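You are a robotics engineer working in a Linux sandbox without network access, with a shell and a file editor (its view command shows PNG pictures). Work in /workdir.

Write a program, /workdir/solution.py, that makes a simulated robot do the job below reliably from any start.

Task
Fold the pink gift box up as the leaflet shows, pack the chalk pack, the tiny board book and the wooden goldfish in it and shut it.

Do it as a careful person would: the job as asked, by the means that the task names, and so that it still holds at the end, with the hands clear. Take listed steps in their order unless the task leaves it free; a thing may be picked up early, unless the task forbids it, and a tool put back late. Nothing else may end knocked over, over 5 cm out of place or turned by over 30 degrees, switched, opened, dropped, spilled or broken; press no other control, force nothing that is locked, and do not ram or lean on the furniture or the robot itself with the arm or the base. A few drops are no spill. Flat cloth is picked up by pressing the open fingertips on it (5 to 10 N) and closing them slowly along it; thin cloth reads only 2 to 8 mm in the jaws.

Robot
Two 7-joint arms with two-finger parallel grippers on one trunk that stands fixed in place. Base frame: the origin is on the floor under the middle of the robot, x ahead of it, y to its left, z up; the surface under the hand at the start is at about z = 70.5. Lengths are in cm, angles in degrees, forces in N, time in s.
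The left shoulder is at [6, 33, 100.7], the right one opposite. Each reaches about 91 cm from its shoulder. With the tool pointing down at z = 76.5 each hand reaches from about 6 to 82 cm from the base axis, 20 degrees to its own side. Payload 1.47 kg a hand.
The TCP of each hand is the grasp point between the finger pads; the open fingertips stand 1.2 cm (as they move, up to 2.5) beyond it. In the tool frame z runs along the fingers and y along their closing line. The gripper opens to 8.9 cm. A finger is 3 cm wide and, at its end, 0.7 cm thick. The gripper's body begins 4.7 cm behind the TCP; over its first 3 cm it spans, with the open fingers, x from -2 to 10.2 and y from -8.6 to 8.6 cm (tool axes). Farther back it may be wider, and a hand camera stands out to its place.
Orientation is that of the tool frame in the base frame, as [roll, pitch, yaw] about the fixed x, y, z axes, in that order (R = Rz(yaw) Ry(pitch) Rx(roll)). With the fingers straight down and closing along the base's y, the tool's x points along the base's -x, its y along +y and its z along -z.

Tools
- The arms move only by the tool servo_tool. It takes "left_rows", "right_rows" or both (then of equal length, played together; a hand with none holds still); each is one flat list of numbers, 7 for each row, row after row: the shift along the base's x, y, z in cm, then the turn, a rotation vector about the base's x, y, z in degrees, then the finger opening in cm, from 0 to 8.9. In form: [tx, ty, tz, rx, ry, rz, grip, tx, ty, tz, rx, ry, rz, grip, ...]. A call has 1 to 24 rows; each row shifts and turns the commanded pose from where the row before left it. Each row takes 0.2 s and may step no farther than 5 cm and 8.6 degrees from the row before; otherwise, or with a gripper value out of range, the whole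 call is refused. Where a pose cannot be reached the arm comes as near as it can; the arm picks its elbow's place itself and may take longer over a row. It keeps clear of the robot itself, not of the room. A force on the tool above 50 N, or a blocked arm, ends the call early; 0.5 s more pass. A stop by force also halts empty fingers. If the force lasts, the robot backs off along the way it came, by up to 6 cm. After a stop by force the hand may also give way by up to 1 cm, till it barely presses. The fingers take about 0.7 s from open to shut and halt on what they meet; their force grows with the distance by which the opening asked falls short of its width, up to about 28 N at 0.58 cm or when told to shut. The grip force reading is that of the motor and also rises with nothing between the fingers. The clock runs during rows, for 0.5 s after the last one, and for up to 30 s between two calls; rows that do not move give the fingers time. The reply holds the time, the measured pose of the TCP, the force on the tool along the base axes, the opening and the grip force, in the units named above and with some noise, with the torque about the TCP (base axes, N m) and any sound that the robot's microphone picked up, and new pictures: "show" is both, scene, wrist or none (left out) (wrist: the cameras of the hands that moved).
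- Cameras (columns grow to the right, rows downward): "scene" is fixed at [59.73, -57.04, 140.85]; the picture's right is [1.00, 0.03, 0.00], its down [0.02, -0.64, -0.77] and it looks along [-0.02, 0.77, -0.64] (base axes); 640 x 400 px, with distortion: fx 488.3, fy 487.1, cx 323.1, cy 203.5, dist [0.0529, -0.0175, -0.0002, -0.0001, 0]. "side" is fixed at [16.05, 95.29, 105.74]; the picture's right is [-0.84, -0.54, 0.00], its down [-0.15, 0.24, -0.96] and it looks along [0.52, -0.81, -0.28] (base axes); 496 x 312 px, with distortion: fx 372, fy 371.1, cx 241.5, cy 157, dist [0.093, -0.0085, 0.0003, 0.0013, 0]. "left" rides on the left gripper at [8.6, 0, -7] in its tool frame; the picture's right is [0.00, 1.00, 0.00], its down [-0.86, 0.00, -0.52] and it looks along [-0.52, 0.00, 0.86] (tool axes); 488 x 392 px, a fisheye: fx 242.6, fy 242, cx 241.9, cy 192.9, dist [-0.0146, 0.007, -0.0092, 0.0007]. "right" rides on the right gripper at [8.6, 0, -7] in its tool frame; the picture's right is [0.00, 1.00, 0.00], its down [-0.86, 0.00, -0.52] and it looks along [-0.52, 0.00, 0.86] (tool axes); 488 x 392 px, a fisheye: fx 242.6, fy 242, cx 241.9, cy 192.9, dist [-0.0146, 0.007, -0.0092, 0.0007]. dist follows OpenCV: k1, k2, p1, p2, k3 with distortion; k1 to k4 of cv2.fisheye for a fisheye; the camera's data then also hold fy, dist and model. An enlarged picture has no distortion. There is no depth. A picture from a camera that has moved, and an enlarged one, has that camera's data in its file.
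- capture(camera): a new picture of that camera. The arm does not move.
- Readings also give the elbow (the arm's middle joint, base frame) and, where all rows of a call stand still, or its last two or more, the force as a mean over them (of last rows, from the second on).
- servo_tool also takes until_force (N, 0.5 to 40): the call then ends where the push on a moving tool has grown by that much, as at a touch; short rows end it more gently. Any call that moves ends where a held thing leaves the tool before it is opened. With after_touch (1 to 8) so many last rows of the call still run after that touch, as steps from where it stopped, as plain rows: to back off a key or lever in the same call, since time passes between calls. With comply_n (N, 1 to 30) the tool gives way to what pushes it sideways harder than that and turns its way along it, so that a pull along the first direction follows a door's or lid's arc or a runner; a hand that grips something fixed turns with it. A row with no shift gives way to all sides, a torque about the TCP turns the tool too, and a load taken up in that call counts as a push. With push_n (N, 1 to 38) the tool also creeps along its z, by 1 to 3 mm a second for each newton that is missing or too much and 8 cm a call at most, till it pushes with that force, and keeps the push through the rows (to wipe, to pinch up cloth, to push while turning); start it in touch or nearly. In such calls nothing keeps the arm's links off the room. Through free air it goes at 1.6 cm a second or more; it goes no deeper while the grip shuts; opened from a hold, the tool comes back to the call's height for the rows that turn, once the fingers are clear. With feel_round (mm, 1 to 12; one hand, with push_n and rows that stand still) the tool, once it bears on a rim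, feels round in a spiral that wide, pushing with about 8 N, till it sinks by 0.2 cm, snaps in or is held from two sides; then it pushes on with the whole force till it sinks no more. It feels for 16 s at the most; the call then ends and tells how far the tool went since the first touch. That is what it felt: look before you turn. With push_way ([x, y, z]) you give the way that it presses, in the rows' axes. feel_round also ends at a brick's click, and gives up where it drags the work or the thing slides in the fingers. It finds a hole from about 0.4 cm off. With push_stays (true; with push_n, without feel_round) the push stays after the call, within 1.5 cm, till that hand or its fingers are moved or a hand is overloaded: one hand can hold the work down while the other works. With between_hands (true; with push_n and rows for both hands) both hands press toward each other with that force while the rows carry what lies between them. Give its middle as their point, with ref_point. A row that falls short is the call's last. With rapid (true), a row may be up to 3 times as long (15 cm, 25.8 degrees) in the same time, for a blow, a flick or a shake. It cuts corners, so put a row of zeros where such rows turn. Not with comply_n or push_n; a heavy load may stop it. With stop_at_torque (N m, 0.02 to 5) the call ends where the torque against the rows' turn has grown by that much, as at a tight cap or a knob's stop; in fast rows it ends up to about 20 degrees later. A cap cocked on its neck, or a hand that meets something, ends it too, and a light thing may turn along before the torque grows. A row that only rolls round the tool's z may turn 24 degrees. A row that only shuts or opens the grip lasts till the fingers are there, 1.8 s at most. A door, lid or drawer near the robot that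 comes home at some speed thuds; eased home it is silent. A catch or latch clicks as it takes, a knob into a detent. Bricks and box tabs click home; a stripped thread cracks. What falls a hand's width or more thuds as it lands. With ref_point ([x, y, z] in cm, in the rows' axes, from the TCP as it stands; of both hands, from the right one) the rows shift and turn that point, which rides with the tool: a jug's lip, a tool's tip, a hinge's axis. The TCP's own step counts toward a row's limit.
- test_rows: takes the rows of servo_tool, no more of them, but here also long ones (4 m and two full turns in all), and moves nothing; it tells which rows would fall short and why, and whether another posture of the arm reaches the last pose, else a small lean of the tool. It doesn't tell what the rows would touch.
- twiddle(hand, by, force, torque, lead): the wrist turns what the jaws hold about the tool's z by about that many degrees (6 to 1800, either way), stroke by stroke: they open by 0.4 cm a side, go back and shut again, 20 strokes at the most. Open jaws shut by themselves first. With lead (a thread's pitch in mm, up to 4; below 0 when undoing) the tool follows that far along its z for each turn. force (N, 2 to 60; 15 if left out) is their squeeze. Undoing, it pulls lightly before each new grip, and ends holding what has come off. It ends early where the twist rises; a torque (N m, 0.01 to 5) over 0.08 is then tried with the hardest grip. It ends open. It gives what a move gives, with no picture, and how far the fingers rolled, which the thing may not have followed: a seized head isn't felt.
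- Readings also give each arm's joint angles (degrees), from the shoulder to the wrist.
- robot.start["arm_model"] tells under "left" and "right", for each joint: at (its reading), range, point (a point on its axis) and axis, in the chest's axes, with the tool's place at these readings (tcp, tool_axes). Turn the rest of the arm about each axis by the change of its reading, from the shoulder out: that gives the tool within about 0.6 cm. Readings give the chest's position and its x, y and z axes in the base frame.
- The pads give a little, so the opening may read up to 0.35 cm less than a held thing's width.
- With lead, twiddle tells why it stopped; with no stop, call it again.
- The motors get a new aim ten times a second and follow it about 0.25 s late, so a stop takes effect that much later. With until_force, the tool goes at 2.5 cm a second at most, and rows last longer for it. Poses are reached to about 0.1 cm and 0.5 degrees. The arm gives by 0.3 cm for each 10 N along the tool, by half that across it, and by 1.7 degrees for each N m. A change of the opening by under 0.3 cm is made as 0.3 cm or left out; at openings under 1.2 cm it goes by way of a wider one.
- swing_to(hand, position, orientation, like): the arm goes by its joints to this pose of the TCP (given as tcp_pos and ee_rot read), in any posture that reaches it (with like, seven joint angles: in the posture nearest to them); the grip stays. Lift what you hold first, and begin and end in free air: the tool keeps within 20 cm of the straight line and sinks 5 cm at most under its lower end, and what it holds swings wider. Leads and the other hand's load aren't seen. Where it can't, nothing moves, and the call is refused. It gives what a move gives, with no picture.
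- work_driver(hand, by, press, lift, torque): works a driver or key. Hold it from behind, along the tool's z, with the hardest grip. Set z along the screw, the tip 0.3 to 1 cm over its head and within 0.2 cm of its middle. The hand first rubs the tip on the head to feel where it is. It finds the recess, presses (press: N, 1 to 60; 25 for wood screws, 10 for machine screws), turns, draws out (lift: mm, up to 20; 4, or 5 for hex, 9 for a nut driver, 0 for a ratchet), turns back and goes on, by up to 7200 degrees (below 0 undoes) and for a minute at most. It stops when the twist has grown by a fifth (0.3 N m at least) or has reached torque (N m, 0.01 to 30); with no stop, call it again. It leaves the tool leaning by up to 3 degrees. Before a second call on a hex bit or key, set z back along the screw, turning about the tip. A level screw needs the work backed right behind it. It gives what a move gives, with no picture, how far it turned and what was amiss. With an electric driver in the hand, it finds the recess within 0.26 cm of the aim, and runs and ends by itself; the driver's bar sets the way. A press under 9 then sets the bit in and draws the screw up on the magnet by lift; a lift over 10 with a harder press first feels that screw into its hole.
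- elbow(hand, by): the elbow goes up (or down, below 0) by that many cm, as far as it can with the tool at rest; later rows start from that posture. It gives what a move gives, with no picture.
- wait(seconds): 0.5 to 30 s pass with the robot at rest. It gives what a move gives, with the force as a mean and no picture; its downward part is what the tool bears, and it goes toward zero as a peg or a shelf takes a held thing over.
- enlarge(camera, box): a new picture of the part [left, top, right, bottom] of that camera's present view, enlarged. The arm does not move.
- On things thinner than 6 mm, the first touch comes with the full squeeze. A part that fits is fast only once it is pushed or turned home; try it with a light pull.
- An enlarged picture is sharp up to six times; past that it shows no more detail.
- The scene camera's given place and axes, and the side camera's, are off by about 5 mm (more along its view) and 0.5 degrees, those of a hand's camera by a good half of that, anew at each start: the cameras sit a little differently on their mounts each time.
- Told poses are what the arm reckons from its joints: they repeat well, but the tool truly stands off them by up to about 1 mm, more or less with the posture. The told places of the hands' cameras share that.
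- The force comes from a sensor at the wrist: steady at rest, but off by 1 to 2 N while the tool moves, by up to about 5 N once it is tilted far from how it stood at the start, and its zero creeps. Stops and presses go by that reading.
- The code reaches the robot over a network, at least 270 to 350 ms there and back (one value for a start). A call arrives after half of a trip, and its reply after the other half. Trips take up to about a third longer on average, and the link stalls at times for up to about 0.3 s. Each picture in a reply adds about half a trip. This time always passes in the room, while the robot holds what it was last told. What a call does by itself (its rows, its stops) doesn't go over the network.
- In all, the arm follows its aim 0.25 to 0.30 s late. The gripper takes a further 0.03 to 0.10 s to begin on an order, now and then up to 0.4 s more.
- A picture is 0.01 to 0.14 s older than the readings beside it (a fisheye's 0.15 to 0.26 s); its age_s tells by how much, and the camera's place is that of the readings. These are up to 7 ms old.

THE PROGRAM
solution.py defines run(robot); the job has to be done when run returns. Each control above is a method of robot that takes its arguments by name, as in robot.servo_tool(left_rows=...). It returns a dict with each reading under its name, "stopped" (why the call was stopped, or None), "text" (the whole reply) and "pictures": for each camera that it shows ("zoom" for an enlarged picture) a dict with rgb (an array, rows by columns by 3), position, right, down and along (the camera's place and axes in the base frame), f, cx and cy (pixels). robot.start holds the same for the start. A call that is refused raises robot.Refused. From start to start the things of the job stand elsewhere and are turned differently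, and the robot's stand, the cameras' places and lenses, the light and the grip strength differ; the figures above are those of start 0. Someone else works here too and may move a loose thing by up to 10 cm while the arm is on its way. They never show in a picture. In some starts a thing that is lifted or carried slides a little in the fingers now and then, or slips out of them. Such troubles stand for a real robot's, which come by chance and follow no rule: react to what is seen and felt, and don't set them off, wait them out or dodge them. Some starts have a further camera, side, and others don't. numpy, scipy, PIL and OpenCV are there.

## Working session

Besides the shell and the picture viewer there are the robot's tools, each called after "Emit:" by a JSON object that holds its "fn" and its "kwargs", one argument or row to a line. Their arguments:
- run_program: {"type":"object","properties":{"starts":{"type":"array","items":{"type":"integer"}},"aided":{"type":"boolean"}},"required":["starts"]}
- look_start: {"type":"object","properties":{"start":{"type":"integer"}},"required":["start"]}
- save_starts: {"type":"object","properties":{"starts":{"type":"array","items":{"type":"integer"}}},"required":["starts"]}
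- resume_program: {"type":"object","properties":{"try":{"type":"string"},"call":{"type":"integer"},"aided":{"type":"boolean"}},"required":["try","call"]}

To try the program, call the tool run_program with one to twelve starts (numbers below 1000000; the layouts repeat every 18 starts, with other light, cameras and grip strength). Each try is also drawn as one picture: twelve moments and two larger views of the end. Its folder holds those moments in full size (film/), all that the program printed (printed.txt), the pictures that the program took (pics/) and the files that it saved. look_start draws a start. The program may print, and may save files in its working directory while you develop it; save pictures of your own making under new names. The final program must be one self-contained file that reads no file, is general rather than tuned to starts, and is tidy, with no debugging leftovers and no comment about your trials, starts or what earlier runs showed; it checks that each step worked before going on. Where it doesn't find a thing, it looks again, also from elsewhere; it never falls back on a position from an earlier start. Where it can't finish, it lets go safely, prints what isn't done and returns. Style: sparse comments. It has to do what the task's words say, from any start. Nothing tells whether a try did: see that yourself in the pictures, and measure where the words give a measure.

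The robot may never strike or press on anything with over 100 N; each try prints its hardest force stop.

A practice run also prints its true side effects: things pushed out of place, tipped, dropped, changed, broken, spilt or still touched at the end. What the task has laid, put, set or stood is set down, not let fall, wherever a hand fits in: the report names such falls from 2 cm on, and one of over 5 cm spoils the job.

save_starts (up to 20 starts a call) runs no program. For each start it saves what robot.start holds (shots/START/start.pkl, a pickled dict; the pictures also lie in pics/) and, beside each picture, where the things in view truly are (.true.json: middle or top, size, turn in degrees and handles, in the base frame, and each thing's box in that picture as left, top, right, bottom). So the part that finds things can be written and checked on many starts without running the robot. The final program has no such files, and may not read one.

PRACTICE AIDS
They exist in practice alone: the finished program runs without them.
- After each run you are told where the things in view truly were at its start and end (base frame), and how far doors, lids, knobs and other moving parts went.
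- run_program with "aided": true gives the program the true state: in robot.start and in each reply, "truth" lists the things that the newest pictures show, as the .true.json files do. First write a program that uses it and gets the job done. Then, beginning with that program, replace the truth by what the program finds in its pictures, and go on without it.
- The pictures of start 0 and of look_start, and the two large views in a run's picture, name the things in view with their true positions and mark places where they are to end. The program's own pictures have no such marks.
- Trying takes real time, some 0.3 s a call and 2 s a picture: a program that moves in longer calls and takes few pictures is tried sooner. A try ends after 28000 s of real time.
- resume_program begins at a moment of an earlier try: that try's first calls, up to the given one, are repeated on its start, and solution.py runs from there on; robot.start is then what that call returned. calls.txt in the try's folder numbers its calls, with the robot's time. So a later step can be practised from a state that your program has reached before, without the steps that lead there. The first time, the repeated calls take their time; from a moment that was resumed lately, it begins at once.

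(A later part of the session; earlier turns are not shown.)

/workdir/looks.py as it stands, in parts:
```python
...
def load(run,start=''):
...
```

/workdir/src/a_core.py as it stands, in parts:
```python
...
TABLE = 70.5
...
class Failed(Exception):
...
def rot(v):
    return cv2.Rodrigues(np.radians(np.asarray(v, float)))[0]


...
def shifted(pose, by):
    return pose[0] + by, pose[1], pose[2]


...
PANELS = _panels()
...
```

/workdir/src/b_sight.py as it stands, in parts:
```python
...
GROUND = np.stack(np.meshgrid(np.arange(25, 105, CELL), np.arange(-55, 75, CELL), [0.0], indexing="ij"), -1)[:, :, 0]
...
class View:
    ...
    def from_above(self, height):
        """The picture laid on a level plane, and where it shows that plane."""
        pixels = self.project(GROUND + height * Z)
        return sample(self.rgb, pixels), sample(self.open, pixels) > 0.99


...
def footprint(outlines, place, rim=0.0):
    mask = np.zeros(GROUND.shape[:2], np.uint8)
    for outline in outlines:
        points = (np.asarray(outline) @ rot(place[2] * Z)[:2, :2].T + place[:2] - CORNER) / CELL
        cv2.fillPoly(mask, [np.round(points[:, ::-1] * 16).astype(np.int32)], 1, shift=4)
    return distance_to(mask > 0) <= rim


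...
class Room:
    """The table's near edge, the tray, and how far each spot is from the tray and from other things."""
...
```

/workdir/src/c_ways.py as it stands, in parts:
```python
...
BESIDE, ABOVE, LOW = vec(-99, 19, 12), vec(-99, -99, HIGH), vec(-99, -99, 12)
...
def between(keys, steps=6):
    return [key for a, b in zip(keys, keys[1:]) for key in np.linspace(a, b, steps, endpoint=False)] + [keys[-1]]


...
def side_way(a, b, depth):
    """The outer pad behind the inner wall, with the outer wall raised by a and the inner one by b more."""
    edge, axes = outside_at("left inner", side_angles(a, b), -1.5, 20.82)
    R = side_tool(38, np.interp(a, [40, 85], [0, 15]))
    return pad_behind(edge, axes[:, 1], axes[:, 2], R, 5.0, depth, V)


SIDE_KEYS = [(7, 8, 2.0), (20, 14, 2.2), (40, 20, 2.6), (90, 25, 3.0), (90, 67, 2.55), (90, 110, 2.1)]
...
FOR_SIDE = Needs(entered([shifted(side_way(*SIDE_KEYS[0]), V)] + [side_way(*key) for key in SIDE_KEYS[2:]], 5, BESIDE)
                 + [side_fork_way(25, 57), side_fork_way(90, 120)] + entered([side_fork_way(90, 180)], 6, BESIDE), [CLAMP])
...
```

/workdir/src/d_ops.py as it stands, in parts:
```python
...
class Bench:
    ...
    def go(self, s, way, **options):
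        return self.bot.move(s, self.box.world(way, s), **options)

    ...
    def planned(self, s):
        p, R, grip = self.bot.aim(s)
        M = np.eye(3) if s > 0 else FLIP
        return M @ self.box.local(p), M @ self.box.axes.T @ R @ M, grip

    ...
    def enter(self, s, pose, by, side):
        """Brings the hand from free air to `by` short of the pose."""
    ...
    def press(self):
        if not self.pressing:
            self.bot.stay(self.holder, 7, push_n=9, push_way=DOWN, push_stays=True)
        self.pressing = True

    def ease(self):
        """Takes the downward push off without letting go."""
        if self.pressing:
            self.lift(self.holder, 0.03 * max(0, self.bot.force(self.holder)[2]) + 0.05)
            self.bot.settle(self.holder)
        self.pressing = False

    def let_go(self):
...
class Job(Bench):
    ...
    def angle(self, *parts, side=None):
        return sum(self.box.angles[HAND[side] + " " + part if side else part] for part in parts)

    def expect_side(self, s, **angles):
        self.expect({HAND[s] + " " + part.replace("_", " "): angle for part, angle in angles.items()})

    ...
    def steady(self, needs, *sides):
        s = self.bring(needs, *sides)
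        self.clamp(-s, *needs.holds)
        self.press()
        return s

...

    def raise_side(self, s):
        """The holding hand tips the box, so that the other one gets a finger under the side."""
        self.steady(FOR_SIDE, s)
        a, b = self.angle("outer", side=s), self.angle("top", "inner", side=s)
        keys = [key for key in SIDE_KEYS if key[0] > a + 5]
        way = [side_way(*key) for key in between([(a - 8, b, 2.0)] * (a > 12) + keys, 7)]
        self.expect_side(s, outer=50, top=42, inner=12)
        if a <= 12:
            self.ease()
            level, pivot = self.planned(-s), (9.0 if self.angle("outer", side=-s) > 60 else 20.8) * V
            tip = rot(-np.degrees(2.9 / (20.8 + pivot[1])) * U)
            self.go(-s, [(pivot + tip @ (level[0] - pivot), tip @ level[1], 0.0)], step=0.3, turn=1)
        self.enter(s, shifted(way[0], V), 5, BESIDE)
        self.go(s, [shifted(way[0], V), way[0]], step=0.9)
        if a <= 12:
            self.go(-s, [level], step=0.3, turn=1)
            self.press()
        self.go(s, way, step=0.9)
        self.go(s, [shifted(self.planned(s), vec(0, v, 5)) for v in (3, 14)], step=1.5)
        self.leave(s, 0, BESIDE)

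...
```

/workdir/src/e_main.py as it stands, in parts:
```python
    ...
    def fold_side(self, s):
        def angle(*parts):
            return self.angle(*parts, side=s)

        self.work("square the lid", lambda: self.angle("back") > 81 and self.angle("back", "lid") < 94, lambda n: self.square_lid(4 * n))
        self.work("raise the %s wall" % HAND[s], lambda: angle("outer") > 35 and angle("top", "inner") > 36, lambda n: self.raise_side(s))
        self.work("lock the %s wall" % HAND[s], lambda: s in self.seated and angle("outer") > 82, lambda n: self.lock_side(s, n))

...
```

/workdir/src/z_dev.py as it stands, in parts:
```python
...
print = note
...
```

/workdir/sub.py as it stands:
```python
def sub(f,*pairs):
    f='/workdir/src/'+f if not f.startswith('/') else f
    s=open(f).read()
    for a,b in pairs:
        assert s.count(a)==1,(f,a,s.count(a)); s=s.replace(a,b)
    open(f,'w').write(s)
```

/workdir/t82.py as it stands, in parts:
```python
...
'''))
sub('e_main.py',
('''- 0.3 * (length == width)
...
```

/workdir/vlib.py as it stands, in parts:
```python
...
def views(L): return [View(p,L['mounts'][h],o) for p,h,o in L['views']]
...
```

```bash
cd /workdir && cat src/b_sight.py src/b_tfit.py; ls runs/078_start209/pics | head -20
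```

```text
# ---------------------------------------------------------------- pictures

CELL = 0.25
CORNER = vec(25, -55)
GROUND = np.stack(np.meshgrid(np.arange(25, 105, CELL), np.arange(-55, 75, CELL), [0.0], indexing="ij"), -1)[:, :, 0]


def sample(image, pixels):
    flat = pixels.reshape(-1, pixels.shape[-2], 2).astype(np.float32)
    return cv2.remap(image, flat[..., 0], flat[..., 1], cv2.INTER_LINEAR).reshape(pixels.shape[:-1] + image.shape[2:])


def pinkness(rgb):
    r, g, b = np.moveaxis(np.log(rgb + 3), -1, 0)
    return r + b - 2 * g


class View:
    """A hand camera's picture; `mount` is the shift and turn by which that camera is off its told place."""

    def __init__(self, picture, mount, other_hand):
        self.picture, self.mount, self.other_hand = picture, mount, other_hand
        self.rgb = cv2.GaussianBlur(picture["rgb"].astype(np.float32), (0, 0), 0.7)
        self.axes = Rotation.from_matrix(np.array([picture[k] for k in ("right", "down", "along")]).T).as_matrix()
        self.centre, self.focal = vec(picture["cx"], picture["cy"]), vec(picture["f"], picture["fy"])
        rows, columns = np.indices(self.rgb.shape[:2])
        x, y = (columns - self.centre[0]) / self.focal[0], (rows - self.centre[1]) / self.focal[1]
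        between_fingers = (np.abs(x) < 0.28) & (y < 0.56)
        self.open = ((np.hypot(x, y) < 0.98) & ((y < 0.11) | between_fingers)).astype(np.float32)

    @property
    def position(self):
        return self.picture["position"] + self.axes @ self.mount[:3]

    def project(self, points):
        local = (points - self.position) @ (self.axes @ rot(self.mount[3:]))
        radius = np.hypot(local[..., 0], local[..., 1]) + 1e-9
        angle = np.arctan2(radius, local[..., 2])
        bent = np.minimum(angle, 1.2)
        angle = angle * (1 + bent ** 2 * np.polyval(self.picture["dist"][::-1], bent ** 2))
        return self.centre + self.focal * local[..., :2] * (angle / radius)[..., None]

    def from_above(self, height):
        """The picture laid on a level plane, and where it shows that plane."""
        pixels = self.project(GROUND + height * Z)
        return sample(self.rgb, pixels), sample(self.open, pixels) > 0.99


def cells(points):
    index = np.round((points[..., :2] - CORNER) / CELL).astype(int)
    return tuple(np.clip(index[..., i], 0, GROUND.shape[i] - 1) for i in (0, 1))


def stamp(outlines, yaw, radius):
    mask, n = np.zeros((2 * radius + 1,) * 2, np.uint8), radius
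    for outline in outlines:
        points = np.asarray(outline) @ rot(yaw * Z)[:2, :2].T / CELL + n
        cv2.fillPoly(mask, [np.round(points[:, ::-1] * 16).astype(np.int32)], 1, shift=4)
    return mask.astype(np.float32)


def match(evidence, outlines, yaws, rim):
    """Where a flat shape lies best: evidence for it inside, against it in a rim all round. Returns x, y, yaw, score."""
    radius = int((max(np.linalg.norm(o, axis=1).max() for o in outlines) + rim) / CELL) + 2
    padded, best = np.pad(evidence.astype(np.float32), radius), (0, 0, 0, -1)
    for yaw in yaws:
        inside = stamp(outlines, yaw, radius)
        around = cv2.dilate(inside, np.ones((int(2 * rim / CELL) + 1,) * 2)) - inside
        scores = cv2.matchTemplate(padded, (inside / inside.sum() - around / around.sum()) / 2, cv2.TM_CCORR)
        at = np.unravel_index(scores.argmax(), scores.shape)
        if scores[at] > best[3]:
            best = (*GROUND[at][:2], yaw, scores[at])
    return vec(*best)


def rectangle(length, width):
    return np.array([(1, 1), (-1, 1), (-1, -1), (1, -1)]) * (length / 2, width / 2)


TRAY_SHAPE = rectangle(27, 20)


def find_blank(views):
    evidence = np.zeros(GROUND.shape[:2])
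    for view in views:
        rgb, seen = view.from_above(TABLE + CARD)
        evidence += seen * np.clip((pinkness(rgb) - 0.08) / 0.1, -1, 1)
    outlines = [panel[3] for panel in PANELS.values()]
    yaw = match(np.clip(evidence, -1, 1), outlines, range(-180, 180, 8), 2.0)[2]
    found = match(np.clip(evidence, -1, 1), outlines, yaw + np.arange(-5, 6), 2.0)
    return found[:3] if found[3] > 0.65 else None


def footprint(outlines, place, rim=0.0):
    mask = np.zeros(GROUND.shape[:2], np.uint8)
    for outline in outlines:
        points = (np.asarray(outline) @ rot(place[2] * Z)[:2, :2].T + place[:2] - CORNER) / CELL
        cv2.fillPoly(mask, [np.round(points[:, ::-1] * 16).astype(np.int32)], 1, shift=4)
    return distance_to(mask > 0) <= rim


def distance_to(mask):
    return cv2.distanceTransform((~mask).astype(np.uint8), cv2.DIST_L2, 5) * CELL


class Room:
    """The table's near edge, the tray, and how far each spot is from the tray and from other things."""

    def __init__(self, views, place):
        flat = [panel[3] for panel in PANELS.values()]
        blank = footprint(flat, place, 1.5)
        tint, seen = self.off_table_colour(views, footprint(flat, place, 5) & ~blank & (GROUND[..., 0] > place[0] - 4))
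        lighter = np.where(seen & ~blank, np.clip(tint[..., 0], 0, 0.25), np.nan)[:, np.abs(GROUND[0, :, 1] - place[1]) < 30]
        rows = np.array([np.median(row[~np.isnan(row)]) if (~np.isnan(row)).sum() > 20 else 0.25 for row in lighter])
        steps = np.convolve(np.pad(rows, 6, "edge"), [-1] * 6 + [0] + [1] * 6, "valid")
        self.edge = GROUND[np.argmax(steps * (GROUND[:, 0, 0] < place[0])), 0, 0]
        table = seen & ~blank & (GROUND[..., 0] > self.edge + 1)
        odd = np.clip(np.linalg.norm(tint, axis=-1) / 0.06 - 1, -1, 1)
        self.tray = match(table * odd - 0.5 * blank, [TRAY_SHAPE], range(0, 180, 3), 1.5)
        tray = footprint([TRAY_SHAPE], self.tray, 0.3)
        things = table & (np.linalg.norm(tint, axis=-1) > 0.13) & ~footprint([TRAY_SHAPE], self.tray, 2.5)
        self.from_things = distance_to(cv2.morphologyEx(things.astype(np.uint8), cv2.MORPH_OPEN, np.ones((5, 5))) > 0)
        self.from_tray = distance_to(tray) - distance_to(~tray)

    @staticmethod
    def off_table_colour(views, table):
        """Each spot's colour against that of the table, from the view that is nearest to it."""
        total, weight = np.zeros(GROUND.shape[:2] + (2,)), np.zeros(GROUND.shape[:2] + (1,))
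        for view in views:
            rgb, seen = view.from_above(TABLE)
            rgb = cv2.GaussianBlur(rgb, (0, 0), 1.2)
            colour = np.stack([pinkness(rgb), np.log((rgb[..., 0] + 3) / (rgb[..., 1] + 3))], -1)
            if (seen & table).sum() > 300:
                nearness = seen[..., None] * (40 / np.linalg.norm(GROUND + TABLE * Z - view.position, axis=-1, keepdims=True)) ** 12
                total += (colour - np.median(colour[seen & table], axis=0)) * nearness
                weight += nearness
        return total / (weight + 1e-12), weight[..., 0] > 0

    def clearance(self, points):
        """How far points in the base frame are from other things, and the low ones from the tray with its toys."""
        at = cells(points)
        return np.minimum(self.from_things[at] - 1, np.maximum(self.from_tray[at], points[..., 2] - TRAY - 1.7))


def toy_mask(toy, rgb):
    r, g, b = np.moveaxis(np.log(rgb + 3), -1, 0)
    if toy == "chalk pack":
        return (b - r > 0.25) & (b - g > 0.1)
    return (r - g > 0.38) & (g - b > 0.45) if toy == "wooden goldfish" else (g - r > 0.25) & (g - b > 0.2)


def find_toy(toy, view, floor, where):
    """Middle, heading of the long side, length and width of a toy that lies on this floor, within the mask `where`."""
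    length, width, height = TOYS[toy]
    rgb, seen = view.from_above(floor + 0.8 * height)
    mask = cv2.morphologyEx((toy_mask(toy, rgb) & seen).astype(np.uint8), cv2.MORPH_CLOSE, np.ones((3, 3)))
    whole, best = distance_to(~seen) > 0.5, (0.4, None)
    for contour in cv2.findContours(mask, cv2.RETR_EXTERNAL, cv2.CHAIN_APPROX_NONE)[0]:
        at = contour[:, 0, 1], contour[:, 0, 0]
        if len(contour) < 30 or not whole[at].all() or where[at].mean() < 0.6:
            continue
        middle, sides, yaw = cv2.minAreaRect(GROUND[at][:, :2].astype(np.float32))
        misfit = abs(np.log(max(sides) / (length + 0.3))) + abs(np.log(max(min(sides), 0.1) / (width + 0.3)))
        if misfit < best[0]:
            best = (misfit, vec(*middle, yaw + 90 * (sides[1] > sides[0]), max(sides), min(sides)))
    return best[1]


# ---------------------------------------------------------------- fitting the box to pictures

def _creased(name):
    """For each stretch of a panel's rim, whether another panel joins it there."""
    middles = (RIMS[name] + FOLLOWING[name])[:, :2] / 2
    others = [np.float32(panel[3]) for other, panel in PANELS.items() if name == panel[0] or other == PANELS[name][0]]
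    return np.array([any(cv2.pointPolygonTest(o, tuple(m), True) > -0.02 for o in others) for m in middles])


def _mark(u0, u1, v0, v1, shade):
    return _rim([(u0, v0), (u1, v0), (u1, v1), (u0, v1)], 3.0), shade


MARKS = {("floor", True): [_mark(1.75 * a, 3.95 * a, 7.95 * b, 8.3 * b, 0) for a in (1, -1) for b in (1, -1)],
         ("lid", False): [_mark(18.2, 19.8, -7.8, 7.8, 0), _mark(11.2, 21.5, 3.85, 5.5, 0),
                          _mark(12.6, 14.4, -4.2, 0.5, 110), _mark(15.4, 17.2, -5.3, 1.6, 110)]}
FOLLOWING = {name: np.roll(rim, -1, 0) for name, rim in RIMS.items()}
CREASED = {name: _creased(name) for name in PANELS}
OUTWARD = {name: np.cross(FOLLOWING[name] - rim, Z) * cv2.contourArea(np.float32(rim[:, :2]), True) for name, rim in RIMS.items()}
SOFT = 0.3
HAND_PARTS = [((-1.8, 1.8), (1.5, 5.4), (2.7, -5)), ((-6, 4), (5.4, 5.2), (-4.5, -16)),
              ((3, 10.8), (2.4, 2.4), (-6, -13)), ((-5, 5), (5, 6), (-15, -34))]


class Silhouette:
    """How pink each pixel of a view is, to be compared with the box drawn as that camera would see it."""
    FINE = 3

    def __init__(self, view):
        self.view, self.clear = view, view.open.copy()
        p, R, grip = view.other_hand
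        for xs, ys, zs in HAND_PARTS:
            corners = np.array([(x, side * (y + grip / 2), z) for x in xs for y, z in zip(ys, zs) for side in (1, -1)])
            self.blot(self.clear, p + corners @ R.T)
        pink = pinkness(view.rgb)
        bright = view.rgb.sum(-1) > 45
        level = np.percentile(pink[(pink > 0.12) & bright & (self.clear > 0)].tolist() + [0.3], 35)
        smooth, near = cv2.blur(pink, (3, 3)), np.ones((7, 7))
        ground = np.minimum(cv2.erode(smooth, near), level - 0.3)
        self.pink = np.clip((pink - ground) / (level - ground), 0, 1) * (cv2.dilate(smooth * bright, near) > level - 0.12)
        self.window = self.blur = self.open = None

    def blot(self, mask, points):
        cv2.fillConvexPoly(mask, cv2.convexHull(self.view.project(points).round().astype(np.int32)), 0)

    def frame(self, box, blur):
        """Sets the part of the picture that counts; toys and deep shade inside the box don't."""
        outside, near = np.ones_like(self.clear), np.ones((5, 5))
        if min(box.angles["left outer"], box.angles["right outer"]) > 35 and box.angles["lid"] < 60:
            self.blot(outside, box.point(np.c_[rectangle(9.8, 15.4), [5.5] * 4]))
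        patches = cv2.dilate(cv2.erode((self.pink < 0.6) * (1 - outside), near), near, iterations=2)
        self.open = self.clear * (1 - patches)
        pixels, pad = self.view.project(box.point(box.outline())), 12 + 2 * blur ** 2
        low = np.clip(pixels.min(0) - pad, 0, np.array(self.pink.shape[::-1]) - 20).astype(int)
        high = np.maximum(pixels.max(0) + pad, low + 20).astype(int)
        self.window, self.blur = (slice(low[1], high[1]), slice(low[0], high[0])), blur

    def draw(self, box):
        eye, slabs = box.local(self.view.position), []
        for name, (R, t) in panel_frames(box.angles).items():
            rim, seen_from = RIMS[name], (eye - t) @ R
            half, facing = Z * CARD / 2 * np.sign(seen_from[2]), np.sum((seen_from - rim) * OUTWARD[name], 1) > 0
            sides = np.stack([rim + half, rim - half, FOLLOWING[name] - half, FOLLOWING[name] + half], 1)
            face = 255 if half[2] > 0 else np.interp(-unit(seen_from - rim.mean(0))[2], [0.05, 0.2], [60, 255])
            shapes = [(rim[None] + half, face), (sides[facing & CREASED[name]], 255), (sides[facing & ~CREASED[name]], 90)]
            shapes += [(mark[None] + half, shade) for mark, shade in MARKS.get((name, half[2] > 0), ())]
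            middle = t + R @ rim.mean(0)
            slabs.append((np.linalg.norm(middle - eye) + 100 * (middle[2] < 0.7), [(t + points @ R.T, shade) for points, shade in shapes]))
        shapes = [shape for _, shapes in sorted(slabs, key=lambda slab: -slab[0]) for shape in shapes if len(shape[0])]
        pixels = self.view.project(box.point(np.concatenate([points.reshape(-1, 3) for points, _ in shapes])))
        pixels = (((pixels - (self.window[1].start, self.window[0].start) + 0.5) * self.FINE - 0.5) * 16).round().astype(np.int32)
        canvas = np.zeros(np.multiply(self.pink[self.window].shape, self.FINE), np.uint8)
        for (points, shade), part in zip(shapes, np.split(pixels, np.cumsum([points.size // 3 for points, _ in shapes]))):
            cv2.fillPoly(canvas, part.reshape(len(points), -1, 2), shade, shift=4)
        return cv2.resize(canvas, None, fx=1 / self.FINE, fy=1 / self.FINE, interpolation=cv2.INTER_AREA).astype(np.float32) / 255

    def misfit(self, box):
        drawn = np.maximum(0, 1.25 * cv2.GaussianBlur(self.draw(box), (0, 0), 1.15) - 0.25)
        error = (drawn - self.pink[self.window]) * self.open[self.window]
        step = max(1, int(self.blur))
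        return cv2.GaussianBlur(error, (0, 0), self.blur)[::step, ::step].ravel() * step

    def mismatch(self, box):
        """The share of the drawn box that isn't pink in the picture."""
        drawn = (cv2.erode(self.draw(box), np.ones((3, 3))) > 0.95) * self.open[self.window]
        return np.sum(drawn * (self.pink[self.window] < 0.3)) / max(drawn.sum(), 1) + (drawn.sum() < 800)


def cost_of(error, surprise):
    return np.sum(np.hypot(error, SOFT) - SOFT) * 2 * SOFT + np.sum(surprise ** 2)


def least_misfit(misfit, x, belief, spread, nudge, rounds):
    """Gauss-Newton from x, given a belief that holds to within `spread`; large errors count for less."""
    error = misfit(x)
    for _ in range(rounds):
        J = np.array([(misfit(x + step) - misfit(x - step)) / (2 * step.sum()) for step in np.diag(nudge)])
        weighted = J * (SOFT / np.hypot(error, SOFT))
        step = -np.linalg.solve(weighted @ J.T + np.diag(spread ** -2.0), weighted @ error + (x - belief) / spread ** 2)
        tried = [(x + f * step, misfit(x + f * step)) for f in (0.5, 1, 2)] + [(x, error)]
        before, (x, error) = x, min(tried, key=lambda pair: cost_of(pair[1], (pair[0] - belief) / spread))
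        if np.abs((x - before) / nudge).max() < 0.25:
            break
    return x


def misfits(silhouettes, box):
    return np.concatenate([silhouette.misfit(box) for silhouette in silhouettes])


def calibrate(box, silhouettes, mounts):
    """Finds the place of the flat blank together with the true mounts of the hands' cameras."""
    def misfit(x):
        mounts[1][:], mounts[-1][:] = x[3:9], x[9:]
        return misfits(silhouettes, Box(*x[:3]))

    x = belief = np.r_[box.place, np.zeros(12)]
    for blur in (3, 1.2):
        for silhouette in silhouettes:
            silhouette.frame(box, blur)
        nudge = blur * np.r_[0.1, 0.1, 0.35, ([0.1] * 3 + [0.17] * 3) * 2]
        x = least_misfit(misfit, x, belief, np.r_[3, 3, 5, [0.3] * 12], nudge, 3)
    misfit(x)
    box.place = x[:3]
    return max(silhouette.mismatch(box) for silhouette in silhouettes)


def fit_box(box, silhouettes, loose):
    """The box as the pictures show it; `loose` gives the angles that may be off, and by how much."""
    names = list(loose)

    def box_of(x):
        return Box(*x[:3], box.angles | dict(zip(names, x[3:])))

    def misfit(x):
        return misfits(silhouettes, box_of(x))

    belief = x = np.r_[box.place, [box.angles[name] for name in names]]
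    spread, nudge = np.r_[2, 2, 5, list(loose.values())], np.r_[0.12, 0.12, 0.5, [1.5] * len(names)]
    for blur in (5, 2.2, 1):
        for silhouette in silhouettes:
            silhouette.frame(box_of(x), blur)
        for i in 3 + np.flatnonzero(spread[3:] > 10) if blur > 1 else ():
            options = [np.where(np.arange(len(x)) == i, angle, x) for angle in np.arange(0, 121, 2 * blur)] + [x]
            x = min(options, key=lambda option: cost_of(misfit(option), (option - belief) / spread))
        x = least_misfit(misfit, x, belief, spread, nudge * blur, 4)
    return box_of(x)


def search_box(box, silhouettes):
    """The best of a coarse grid of places round the last one."""
    for silhouette in silhouettes:
        silhouette.frame(box, 8)
    shifts = [(x, y, yaw) for x in span(-12, 12, 3) for y in span(-12, 12, 3) for yaw in (-24, 0, 24)]
    return best_of([Box(*(box.place + shift), box.angles) for shift in shifts], silhouettes)


def best_of(boxes, silhouettes):
    return min(boxes, key=lambda box: cost_of(misfits(silhouettes, box), 0))
000_left.json
000_left.png
000_right.json
000_right.png
000_scene.json
000_scene.png
000_side.json
000_side.png
003_left.json
003_left.png
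003_right.json
003_right.png
007_left.json
007_left.png
007_right.json
007_right.png
008_left.json
008_left.png
008_right.json
008_right.png
```

```bash
cd /workdir && for d in runs/073* runs/074* runs/078_start2{07,10,11}; do echo "== $d"; grep -A14 "# raise the .* wall 0" $d/trace.txt | grep "raise_side/ease\|raise_side/enter\|raise_side:\|raise_side/press" | sed 's/ q\[[^]]*\]//g; s/raise_side//' | awk '{$1="";$2="";print}' | cut -c1-130 | grep -v "press.* [RL]7\|L24.*R0\|R24.*L0\|L0.*R24"; done 2>&1 | head -90
```

```text
== runs/073_start111
  /ease:1131 R3 [-5.64 -3.97 3.18] F[ 0 -1 5] w0.32
  /enter:981 R4 [-5.87 -4.29 3.79] F[-1 1 -1] w0.29
  :1374 L4 [-1.43 17.42 2.2 ] F[0 1 0] w5.04 R0 [-5.84 -4.33 3.8 ] F[ 0 -1 -1] w0.29
  /press:1124 R4 [-5.78 -3.89 3.16] F[-3 -2 6] w0.29
  /ease:1131 L3 [-5.39 4.11 3.19] F[0 0 0] w0.29
== runs/073_start112
  /ease:1131 R3 [-5.31 -4.05 3.05] F[-1 0 5] w0.29
  /enter:981 R4 [-5.35 -4.45 4. ] F[0 0 0] w0.29
  :1374 L3 [-1.54 17.4 2.15] F[1 1 0] w4.88 R0 [-5.32 -4.5 3.95] F[-1 -1 0] w0.29
  /press:1124 R4 [-5.26 -4.2 3.08] F[-1 -2 5] w0.29
  /ease:1131 L3 [-5.53 4.12 3.28] F[1 0 3] w0.29
== runs/073_start114
  /ease:1131 R3 [-5.49 -3.81 3.08] F[ 1 -2 6] w0.29
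  /enter:981 R4 [-5.82 -4.03 3.7 ] F[1 0 0] w0.29
  :1374 L4 [-1.49 17.34 2.21] F[ 0 -1 -2] w4.97 R0 [-5.84 -4.12 3.71] F[ 1 -1 0] w0.29
  /press:1124 R4 [-5.69 -3.7 3.11] F[-2 -2 7] w0.29
  /ease:1131 L3 [-5.46 4.02 3.21] F[ 0 -1 1] w0.29
== runs/073_start131
  /ease:1131 R3 [-5.18 -3.68 3.08] F[0 0 5] w0.30
  /enter:981 R4 [-5.21 -4.12 3.7 ] F[1 1 0] w0.30
  :1374 L3 [-1.58 17.41 2.22] F[0 1 0] w5.03 R0 [-5.21 -4.15 3.72] F[ 1 -1 0] w0.30
  /press:1124 R4 [-5.15 -3.79 3.07] F[-1 -3 6] w0.30
  /ease:1131 L3 [-5.35 3.94 3.2 ] F[0 0 0] w0.30
  /enter:981 L6 [-5.44 4.24 3.63] F[ 0 0 -1] w0.30
  :1374 L0 [-5.43 4.29 3.62] F[ 0 0 -1] w0.30 R21 [ -1.5 -17.4 2.24] F[1 1 0] w5.00
  /press:1124 L6 [-5.38 3.94 3.18] F[0 0 0] w0.30
== runs/074_start127
  /ease:1133 R3 [-5.37 -3.89 2.73] F[-1 0 5] w0.28
  /enter:983 R4 [-5.39 -4.28 3.6 ] F[ 0 -1 0] w0.28
  :1376 L3 [-1.48 17.41 2.15] F[-1 0 0] w4.96 R0 [-5.38 -4.3 3.59] F[ 0 -1 1] w0.28
  /press:1126 R4 [-5.35 -3.97 2.71] F[-2 -2 6] w0.28
  /ease:1133 L3 [-5.48 3.77 3.24] F[-1 -1 0] w0.28
== runs/074_start134
  /ease:1133 R3 [-5.24 -3.84 3.1 ] F[-2 2 5] w0.27
  /enter:983 R4 [-5.28 -4.3 3.84] F[0 1 0] w0.27
  :1376 L3 [-1.43 17.43 2.24] F[-2 2 0] w4.99 R0 [-5.25 -4.32 3.92] F[ 0 -1 0] w0.27
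  /press:1126 R4 [-5.14 -3.89 3.12] F[-2 -1 5] w0.27
  /ease:1133 L3 [-5.51 3.9 3.21] F[-2 1 0] w0.27
  /enter:983 L6 [-5.54 4.19 3.74] F[-2 0 -1] w0.27
== runs/074_start142
  /ease:1133 R3 [-5.44 -4.11 2.87] F[0 0 3] w0.27
  /enter:983 R4 [-5.41 -4.49 3.75] F[ 1 -1 0] w0.27
  :1376 L3 [-1.48 17.47 2.19] F[0 1 0] w5.00 R0 [-5.36 -4.57 3.74] F[ 0 -2 0] w0.27
  /press:1126 R4 [-5.32 -4.2 2.85] F[ 0 -3 6] w0.27
  /ease:1133 L3 [-5.46 4.05 3.2 ] F[0 0 1] w0.27
== runs/074_start149
  /ease:1133 R3 [-5.46 -3.8 3.13] F[1 0 5] w0.27
  /enter:983 R4 [-5.55 -4.2 3.76] F[ 1 -1 -1] w0.27
  :1376 L3 [-1.48 17.49 2.17] F[ 0 1 -1] w5.00 R0 [-5.51 -4.25 3.77] F[ 2 -2 -1] w0.27
  /press:1126 R4 [-5.43 -3.84 3.15] F[ 0 -2 5] w0.27
  /ease:1133 L3 [-5.52 3.8 3.2 ] F[1 0 2] w0.27
  /enter:983 L6 [-5.54 4.21 3.64] F[0 0 2] w0.27
== runs/078_start207
  /ease:1135 R3 [-5.33 -4.01 2.88] F[0 1 5] w0.29
  /enter:985 R4 [-5.29 -4.42 3.71] F[0 0 0] w0.29
  :1385 L3 [-1.47 17.51 2.3 ] F[0 2 3] w4.97 R0 [-5.34 -4.41 3.66] F[0 0 0] w0.29
  /press:1128 R4 [-5.15 -4.04 3.16] F[-1 -4 7] w0.29
== runs/078_start210
  /ease:1135 R3 [-5.52 -4.08 2.89] F[-1 0 5] w0.27
  /enter:985 R4 [-5.48 -4.59 3.64] F[ 1 -1 0] w0.27
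  :1385 L3 [-1.51 17.41 2.17] F[ 1 2 -1] w5.00 R0 [-5.5 -4.61 3.61] F[ 1 -2 0] w0.27
  /ease:1135 L3 [-5.46 4.14 3.17] F[1 0 2] w0.27
  /enter:985 L6 [-5.49 4.44 3.58] F[ 0 -1 3] w0.27
== runs/078_start211
  /ease:1135 R3 [-5.56 -4. 3.06] F[0 1 4] w0.28
  /enter:985 R4 [-5.66 -4.39 3.96] F[0 0 0] w0.28
  :1385 L3 [-1.33 17.99 2.36] F[1 7 0] w5.16 R0 [-5.48 -4.85 3.82] F[-1 -7 1] w0.28
  /press:1128 R4 [-5.16 -4.56 3.43] F[ -2 -13 8] w0.32
```

```bash
cd /workdir && python3 -c "
from PIL import Image
ims=[Image.open('runs/078_start209/pics/'+n) for n in ('003_left.png','003_right.png','000_scene.png')]
W=Image.new('RGB',(976+640,400))
x=0
for i in ims: W.paste(i,(x,0)); x+=i.width
W.save('v.png')"; ls runs/078_start209/pics | wc -l; cat vroom.py | head -40
```

```text
42
from vlib import *
ims=[]
for a in sys.argv[1:]:
    run,st=a.split(','); Ls=load(run,st); L=Ls[0]; Vs=[View(p,L['mounts'][h],o) for p,h,o in L['views']]
    R=Room(Vs[:2],L['result'][0]); top=np.zeros(GROUND.shape); w=np.zeros(GROUND.shape[:2]+(1,))
    for v in Vs[:2]:
        rgb,seen=v.from_above(TABLE); k=seen[...,None]*(40/np.linalg.norm(GROUND+TABLE*Z-v.position,axis=-1,keepdims=True))**12; top+=rgb*k; w+=k
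    im=(top/(w+1e-12))[...,::-1].astype(np.uint8).copy()
    for m,c in ((R.from_things==0,(0,0,255)),(R.from_tray<0,(0,255,0)),(GROUND[...,0]<R.edge,(255,255,0))): cv2.drawContours(im,cv2.findContours(m.astype(np.uint8),cv2.RETR_LIST,cv2.CHAIN_APPROX_NONE)[0],-1,c,1)
    ims.append(cv2.resize(im[::-1,::-1],None,fx=1.3,fy=1.3)); print(R.edge,R.tray)
sheet(ims,2)
```

View /workdir/v.png

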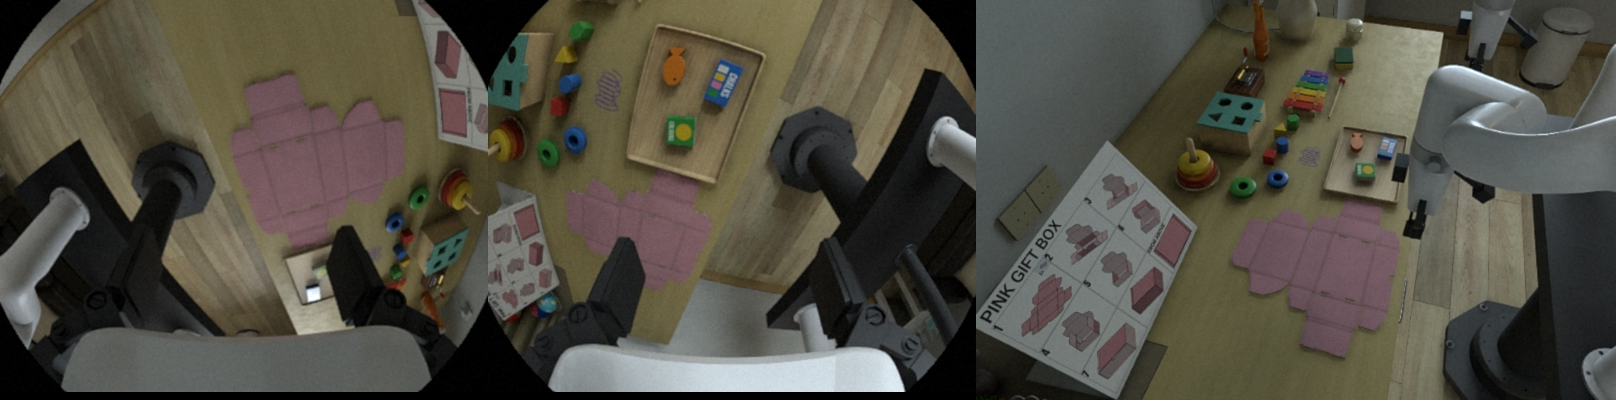

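```bash
cd /workdir && cat vlib.py; ls runs/*/room.pkl | wc -l; ls runs/*/look000.pkl | wc -l
```

```text
from looks import *
import time,builtins
exec(''.join(open('/workdir/src/'+f).read() for f in ('a_core.py','b_sight.py','b_tfit.py','c_ways.py','d_ops.py')))
np.set_printoptions(precision=2,suppress=True,linewidth=200)
z=open('/workdir/src/z_dev.py').read(); exec(z[z.index('NAMES ='):z.index('CALLS, TRUTH')])
def views(L): return [View(p,L['mounts'][h],o) for p,h,o in L['views']]
def true_box(L):
    tp=true_place(L['truth']); return Box(*(L['result'][0] if tp is None else tp),L['result'][1]|true_angles(L['truth']))
def res(s,box,tag=''):
    s.frame(box,1); d=cv2.GaussianBlur(s.draw(box),(0,0),1.); e=(d-s.pink[s.window])*s.open[s.window]; rgb=s.view.picture['rgb'][s.window][...,::-1]
    im=rgb.mean(-1,keepdims=True)*.9*(.5+.5*s.open[s.window][...,None])+np.dstack([np.maximum(-e,0)*500,0*e,np.maximum(e,0)*500])
    return cv2.putText(cv2.resize(np.clip(np.vstack([rgb*1.4,im]),0,255).astype(np.uint8),None,fx=1.4,fy=1.4),tag,(2,14),0,.5,(0,255,255),1)
def sheet(ims,n=4):
    H=max(i.shape[0] for i in ims); W=max(i.shape[1] for i in ims); ims=[np.pad(i,((0,H-i.shape[0]),(0,W-i.shape[1]),(0,0))) for i in ims]; ims+=[ims[0]*0]*(-len(ims)%n)
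    cv2.imwrite('/workdir/v/m.jpg',np.vstack([np.hstack(ims[i:i+n]) for i in range(0,len(ims),n)]))
46
38
```

```bash
cd /workdir && cat > t93.py <<'E'
from vlib import *
import glob,warnings,json
warnings.simplefilter('ignore')
EDGES=[40.5,40.5,35,45,35,50,45,40.5,40.5,40.5,45,45,40.5,40.5,40.5,40.5,35,45]
def profile(Vs,place):
    blank=footprint([p[3] for p in PANELS.values()],place,1.0); total=0; count=0
    for v in Vs:
        rgb,seen=v.from_above(TABLE); L=np.log(rgb+3); L[~seen|blank]=np.nan
        L=np.concatenate([L-L.mean(-1,keepdims=True),L.mean(-1,keepdims=True)*W],-1)
        d=np.roll(L,3,0)-np.roll(L,-3,0); n=(~np.isnan(d[...,0])).sum(1)
        total=total+np.nan_to_num(np.linalg.norm(np.nanmedian(d,1),axis=1))*n; count=count+n
    s=total/(count+40); x=GROUND[:,0,0]; s=np.convolve(s,np.ones(5)/5,'same'); s[(x>place[0]-4)|(x<27)]=0
    return x,s
data=[]
for f in sorted(glob.glob('runs/*/look000.pkl')):
    d=f.split('/')[1]; n=int(d.split('start')[1])
    try:
        run,st=d.split('_start'); L=load(run,st)[0]; Vs=views(L)
        if len(Vs)<6: continue
    except Exception as e: continue
    data.append((d,n,Vs,L['result'][0]))
for d,n,Vs,place in data:
    out=[]
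    for W,k in ((0.3,2),(0.3,6),(0,2)):
        x,s=profile(Vs[:k],place); i=s.argmax(); out.append('%.2f (%.2f / %.2f)'%(x[i]-EDGES[n%18],s[i],s[np.abs(x-x[i])>2.5].max()))
    print(d,n%18,'old %.2f'%(Room(Vs[:2],place).edge-EDGES[n%18]),*out,sep='  ')
E
time python3 t93.py
```

```text
059_start0  0  old 0.50  0.50 (0.14 / 0.02)  0.50 (0.18 / 0.02)  0.50 (0.13 / 0.02)
059_start16  16  old 1.25  1.25 (0.14 / 0.02)  1.25 (0.18 / 0.02)  1.25 (0.13 / 0.02)
059_start3  3  old 1.25  1.25 (0.12 / 0.02)  1.25 (0.13 / 0.02)  1.25 (0.12 / 0.02)
059_start7  7  old 0.50  0.50 (0.13 / 0.02)  0.50 (0.12 / 0.02)  0.50 (0.11 / 0.02)
061_start0  0  old 0.75  0.75 (0.13 / 0.02)  0.50 (0.19 / 0.02)  0.75 (0.13 / 0.02)
061_start10  10  old 1.25  1.25 (0.11 / 0.03)  1.25 (0.17 / 0.02)  1.25 (0.11 / 0.01)
061_start16  16  old 1.25  1.25 (0.14 / 0.02)  1.25 (0.18 / 0.02)  1.25 (0.12 / 0.01)
061_start7  7  old 0.50  0.50 (0.11 / 0.02)  0.75 (0.16 / 0.02)  0.50 (0.10 / 0.02)
063_start0  0  old 0.75  0.75 (0.13 / 0.02)  0.50 (0.19 / 0.02)  0.75 (0.13 / 0.02)
063_start10  10  old 1.25  1.25 (0.12 / 0.03)  1.25 (0.17 / 0.02)  1.25 (0.11 / 0.02)
063_start16  16  old 1.25  1.25 (0.13 / 0.02)  1.25 (0.18 / 0.02)  1.25 (0.12 / 0.01)
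063_start7  7  old 0.50  0.50 (0.11 / 0.02)  0.75 (0.15 / 0.01)  0.50 (0.10 / 0.02)
067_start0  0  old 0.75  0.75 (0.13 / 0.02)  0.50 (0.19 / 0.02)  0.75 (0.13 / 0.02)
067_start10  10  old 1.25  1.25 (0.11 / 0.03)  1.25 (0.17 / 0.02)  1.25 (0.11 / 0.02)
067_start16  16  old 1.25  1.25 (0.14 / 0.02)  1.25 (0.18 / 0.02)  1.25 (0.12 / 0.01)
067_start7  7  old 0.50  0.50 (0.11 / 0.02)  0.75 (0.15 / 0.01)  0.50 (0.10 / 0.02)
068_start7  7  old 0.50  0.50 (0.11 / 0.02)  0.75 (0.15 / 0.01)  0.50 (0.10 / 0.02)
069_start7  7  old 0.50  0.50 (0.11 / 0.02)  0.75 (0.16 / 0.01)  0.75 (0.10 / 0.02)
071_start0  0  old 0.75  0.75 (0.13 / 0.02)  0.50 (0.18 / 0.02)  0.75 (0.13 / 0.02)
071_start16  16  old 1.25  1.25 (0.14 / 0.02)  1.25 (0.17 / 0.02)  1.25 (0.12 / 0.01)
071_start5  5  old 0.75  1.00 (0.10 / 0.03)  1.00 (0.17 / 0.02)  0.75 (0.07 / 0.02)
071_start7  7  old 0.50  0.50 (0.11 / 0.02)  0.75 (0.16 / 0.02)  0.50 (0.10 / 0.02)
072_start109  1  old 0.75  0.75 (0.11 / 0.02)  0.75 (0.13 / 0.02)  0.75 (0.08 / 0.02)
072_start110  2  old 1.00  1.25 (0.12 / 0.02)  1.25 (0.14 / 0.01)  1.25 (0.12 / 0.01)
072_start113  5  old 1.00  1.00 (0.12 / 0.03)  1.25 (0.14 / 0.02)  1.25 (0.08 / 0.01)
072_start124  16  old 1.00  1.00 (0.12 / 0.02)  1.00 (0.17 / 0.02)  1.00 (0.12 / 0.02)
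073_start111  3  old 1.25  1.25 (0.09 / 0.02)  1.25 (0.12 / 0.04)  1.25 (0.09 / 0.02)
073_start112  4  old 1.25  1.25 (0.14 / 0.02)  1.25 (0.15 / 0.01)  1.25 (0.13 / 0.02)
073_start114  6  old 1.25  1.25 (0.12 / 0.02)  1.25 (0.16 / 0.02)  1.25 (0.12 / 0.02)
073_start131  5  old 1.00  1.00 (0.11 / 0.03)  1.00 (0.15 / 0.02)  1.00 (0.11 / 0.02)
074_start127  1  old 0.75  0.75 (0.13 / 0.02)  0.75 (0.15 / 0.02)  0.75 (0.13 / 0.02)
074_start134  8  old 0.75  0.75 (0.11 / 0.02)  0.75 (0.12 / 0.02)  0.75 (0.10 / 0.02)
074_start142  16  old 1.25  1.25 (0.11 / 0.02)  1.25 (0.16 / 0.02)  1.25 (0.10 / 0.02)
074_start149  5  old 1.25  1.00 (0.11 / 0.03)  1.25 (0.13 / 0.02)  1.00 (0.11 / 0.02)
078_start207  9  old 0.75  0.75 (0.12 / 0.02)  0.75 (0.16 / 0.02)  0.75 (0.11 / 0.02)
078_start209  11  old 12.50  1.25 (0.11 / 0.02)  1.25 (0.13 / 0.03)  1.25 (0.11 / 0.02)
078_start210  12  old 0.50  0.50 (0.14 / 0.02)  0.75 (0.16 / 0.02)  0.50 (0.07 / 0.02)
078_start211  13  old 0.75  0.75 (0.13 / 0.02)  0.75 (0.18 / 0.02)  0.75 (0.11 / 0.02)
real	0m50.780s
user	0m40.607s
sys	0m5.644s
```

```bash
cd /workdir && cat > e3.py <<'E'
from sub import sub
sub('b_sight.py',
("""        lighter = np.where(seen & ~blank, np.clip(tint[..., 0], 0, 0.25), np.nan)[:, np.abs(GROUND[0, :, 1] - place[1]) < 30]
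        rows = np.array([np.median(row[~np.isnan(row)]) if (~np.isnan(row)).sum() > 20 else 0.25 for row in lighter])
        steps = np.convolve(np.pad(rows, 6, "edge"), [-1] * 6 + [0] + [1] * 6, "valid")
        self.edge = GROUND[np.argmax(steps * (GROUND[:, 0, 0] < place[0])), 0, 0]
""","""        self.edge = self.near_edge(views, blank, place[0] - 4)
"""),
("""    @staticmethod
    def off_table_colour(""","""    @staticmethod
    def near_edge(views, blank, farthest):
        \"\"\"The x at which the colour changes in the same way all along y.\"\"\"
        xs, total, count = GROUND[3:-3, 0, 0], 0, 40
        for view in views:
            rgb, seen = view.from_above(TABLE)
            logs = np.log(rgb + 3)
            light = logs.mean(-1, keepdims=True)
            colour = np.ma.array(np.dstack([logs - light, 0.3 * light]), mask=np.dstack([~seen | blank] * 4))
            steps = colour[6:] - colour[:-6]
            total += np.linalg.norm(np.ma.median(steps, 1).filled(0), axis=1) * steps[..., 0].count(1)
            count += steps[..., 0].count(1)
        return xs[np.argmax(np.convolve(total / count, np.ones(5), "same") * (xs < farthest))]

    @staticmethod
    def off_table_colour("""))
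sub('d_ops.py',
('''    def raise_side(self, s):
        """The holding hand tips the box, so that the other one gets a finger under the side."""
        self.steady(FOR_SIDE, s)
''','''    def get_under_side(self, s, pose, height):
        """The holding hand tips the box, so that the other one gets a finger under the side."""
        self.ease()
        self.enter(s, shifted(pose, 2.4 * V), 5, BESIDE)
        self.go(s, [shifted(pose, 2.4 * V)], step=1.2)
        level, pivot = self.planned(-s), (9.0 if self.angle("outer", side=-s) > 60 else 20.8) * V
        tip = rot(-np.degrees(height / (20.8 + pivot[1])) * U)
        self.go(-s, [(pivot + tip @ (level[0] - pivot), tip @ level[1], 0.0)], step=0.3, turn=1)
        blocked = self.go(s, [pose], step=0.5, until_force=5)
        if blocked:
            self.go(s, [shifted(pose, 2.4 * V)], step=1.2)
        self.go(-s, [level], step=0.3, turn=1)
        if blocked:
            raise Failed("the finger doesn't get under the side")
        self.press()

    def raise_side(self, s, attempt):
        if attempt:
            self.let_go()
        self.steady(FOR_SIDE, s)
'''),
('''        keys = [key for key in SIDE_KEYS if key[0] > a + 5]
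        way = [side_way(*key) for key in between([(a - 8, b, 2.0)] * (a > 12) + keys, 7)]
        self.expect_side(s, outer=50, top=42, inner=12)
        if a <= 12:
            self.ease()
            level, pivot = self.planned(-s), (9.0 if self.angle("outer", side=-s) > 60 else 20.8) * V
            tip = rot(-np.degrees(2.9 / (20.8 + pivot[1])) * U)
            self.go(-s, [(pivot + tip @ (level[0] - pivot), tip @ level[1], 0.0)], step=0.3, turn=1)
        self.enter(s, shifted(way[0], V), 5, BESIDE)
        self.go(s, [shifted(way[0], V), way[0]], step=0.9)
        if a <= 12:
            self.go(-s, [level], step=0.3, turn=1)
            self.press()
''','''        keys = [(a - 8, b, 2.0)] + [key for key in SIDE_KEYS if key[0] > a + 5 or key[1] > 100] if a > 12 else SIDE_KEYS
        way = [side_way(*key) for key in between(keys, 7)]
        self.expect_side(s, outer=50, top=42, inner=12)
        if a > 12:
            self.enter(s, shifted(way[0], V), 5, BESIDE)
            self.go(s, [shifted(way[0], V), way[0]], step=0.9)
        else:
            self.get_under_side(s, way[0], 3.2 + 0.7 * attempt)
'''))
sub('e_main.py',("lambda n: self.raise_side(s))","lambda n: self.raise_side(s, n))"))
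E
python3 e3.py; sed -n 60,140p dry.py
```

```text
                m=s.arms[h].solve(P)[1]; o='left' if h=='right' else 'right'; tree=None
                for i,q in enumerate(P):
                    who,ang,free=TAG.get(tuple(q[0].round(2)),('?',None,False))
                    if m[i]>.3: worst[who+' REACH '+h]=min(worst.get(who+' REACH '+h,9),-m[i])
                    if not(CHECK and B is not None and j.room is not None and i%2==0): continue
                    loc=lambda q:(B.local(q[0]),B.axes.T@q[1],q[2])
                    if tree is None or o in PP: tree=G['cKDTree'](np.concatenate(list(G['hand_pts'](loc(PP[o][i] if o in PP else s.p[o])).values()))[::3])
                    pts=np.concatenate(list(G['hand_pts'](loc(q)).values()))[::3]; near=pts[(abs(pts[:,0]-8)<22)&(abs(pts[:,1])<24)&(pts[:,2]<25)]
                    D={'hands':tree.query(pts)[0].min()-1}
                    if not any(w in who for w in('take','stow','put_back')): D['room']=j.room.clearance(B.point(pts)).min()+.5
                    if len(near) and free and ang and ('leave' not in who or np.linalg.norm(tips_of(loc(q))*[1,1,1])>22): D.update({k:G['dist'](near,k,ang) for k in PANELS})
                    for k,d in D.items():
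                        key=who+' '+h[0]+' '+k
                        if d<.6: worst[key]=min(worst.get(key,9),d)
            return s.reply(stop,show=show)
        def swing_to(s,hand,position,orientation,like): s.p[hand]=(vec(*position),Rotation.from_euler('xyz',orientation,degrees=True).as_matrix(),s.p[hand][2]); return s.reply()
        def wait(s,seconds): s.t+=seconds; return s.reply()
    J=G['Job']; stowed=set()
    def spot(self,toy,view): self.toys[toy]=vec(*T[toy]['centre'][:2],T[toy]['yaw'],*TOYS[toy][:2]); return self.toys[toy]
    J.spot_toy=spot; so=J.stow
    def stow(self,toy,*a): so(self,toy,*a); stowed.add(toy)
    J.stow=stow
    G['find_toy']=lambda toy,*a: vec(*JOB[0].box.point(vec(.7,G['SLOTS'][toy],0))[:2],0,*TOYS[toy][:2]) if toy in stowed else None
    ss=J.lock_side
    def lock_side(self,s,f): ss(self,s,f); self.seated.add(s); self.box.angles.update({HAND[s] + " top": 90, HAND[s] + " inner": 90, "back": 89})
    J.lock_side=lock_side
    def upd(self,views): self.before={}; return True
    G['_update']=upd
    tp=G['true_place'](T); G['find_blank']=lambda v: tp; G['_calibrate']=lambda *a:0
    def rinit(self,views,place):
        self.edge=EDGES[n%18]; t=([t for t in T.values() if 'tray' in t['name']]+[dict(centre=[55,-21],yaw=90,size=[27,20])])[0]; self.tray=vec(*t['centre'][:2],t['yaw'],1)
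        tray=G['footprint']([G['rectangle'](*t['size'][:2])],self.tray,.3); self.from_tray=G['distance_to'](tray)-G['distance_to'](~tray); m=tray&False
        for t in T.values():
            if 'gift' in t['name'] or 'tray' in t['name'] or t['name'] in TOYS or 'size' not in t or max(t['size'][:2])>40: continue
            if 'leaflet' in t['name'] and not LEAF: continue
            m|=G['footprint']([G['rectangle'](*t['size'][:2])],vec(*t['centre'][:2],t['yaw']))
        self.from_things=G['distance_to'](m)
    G['Room'].__init__=rinit
    G['run'](Fake()); G['_LOG'].close()
    L=open('log.txt').read().split('\n')
    print('==',n,tp.round(),'edge',EDGES[n%18]); print('\n'.join(l for l in L if VERB or not l.startswith((' look','#','calib','survey'))).strip())
    print('; '.join('%s %.1f'%kv for kv in worst.items()))
CHECK='-c' in sys.argv; VERB='-v' in sys.argv; LEAF=True
for n in [int(a) for a in sys.argv[1:] if a[0]!='-']: one(n)
```

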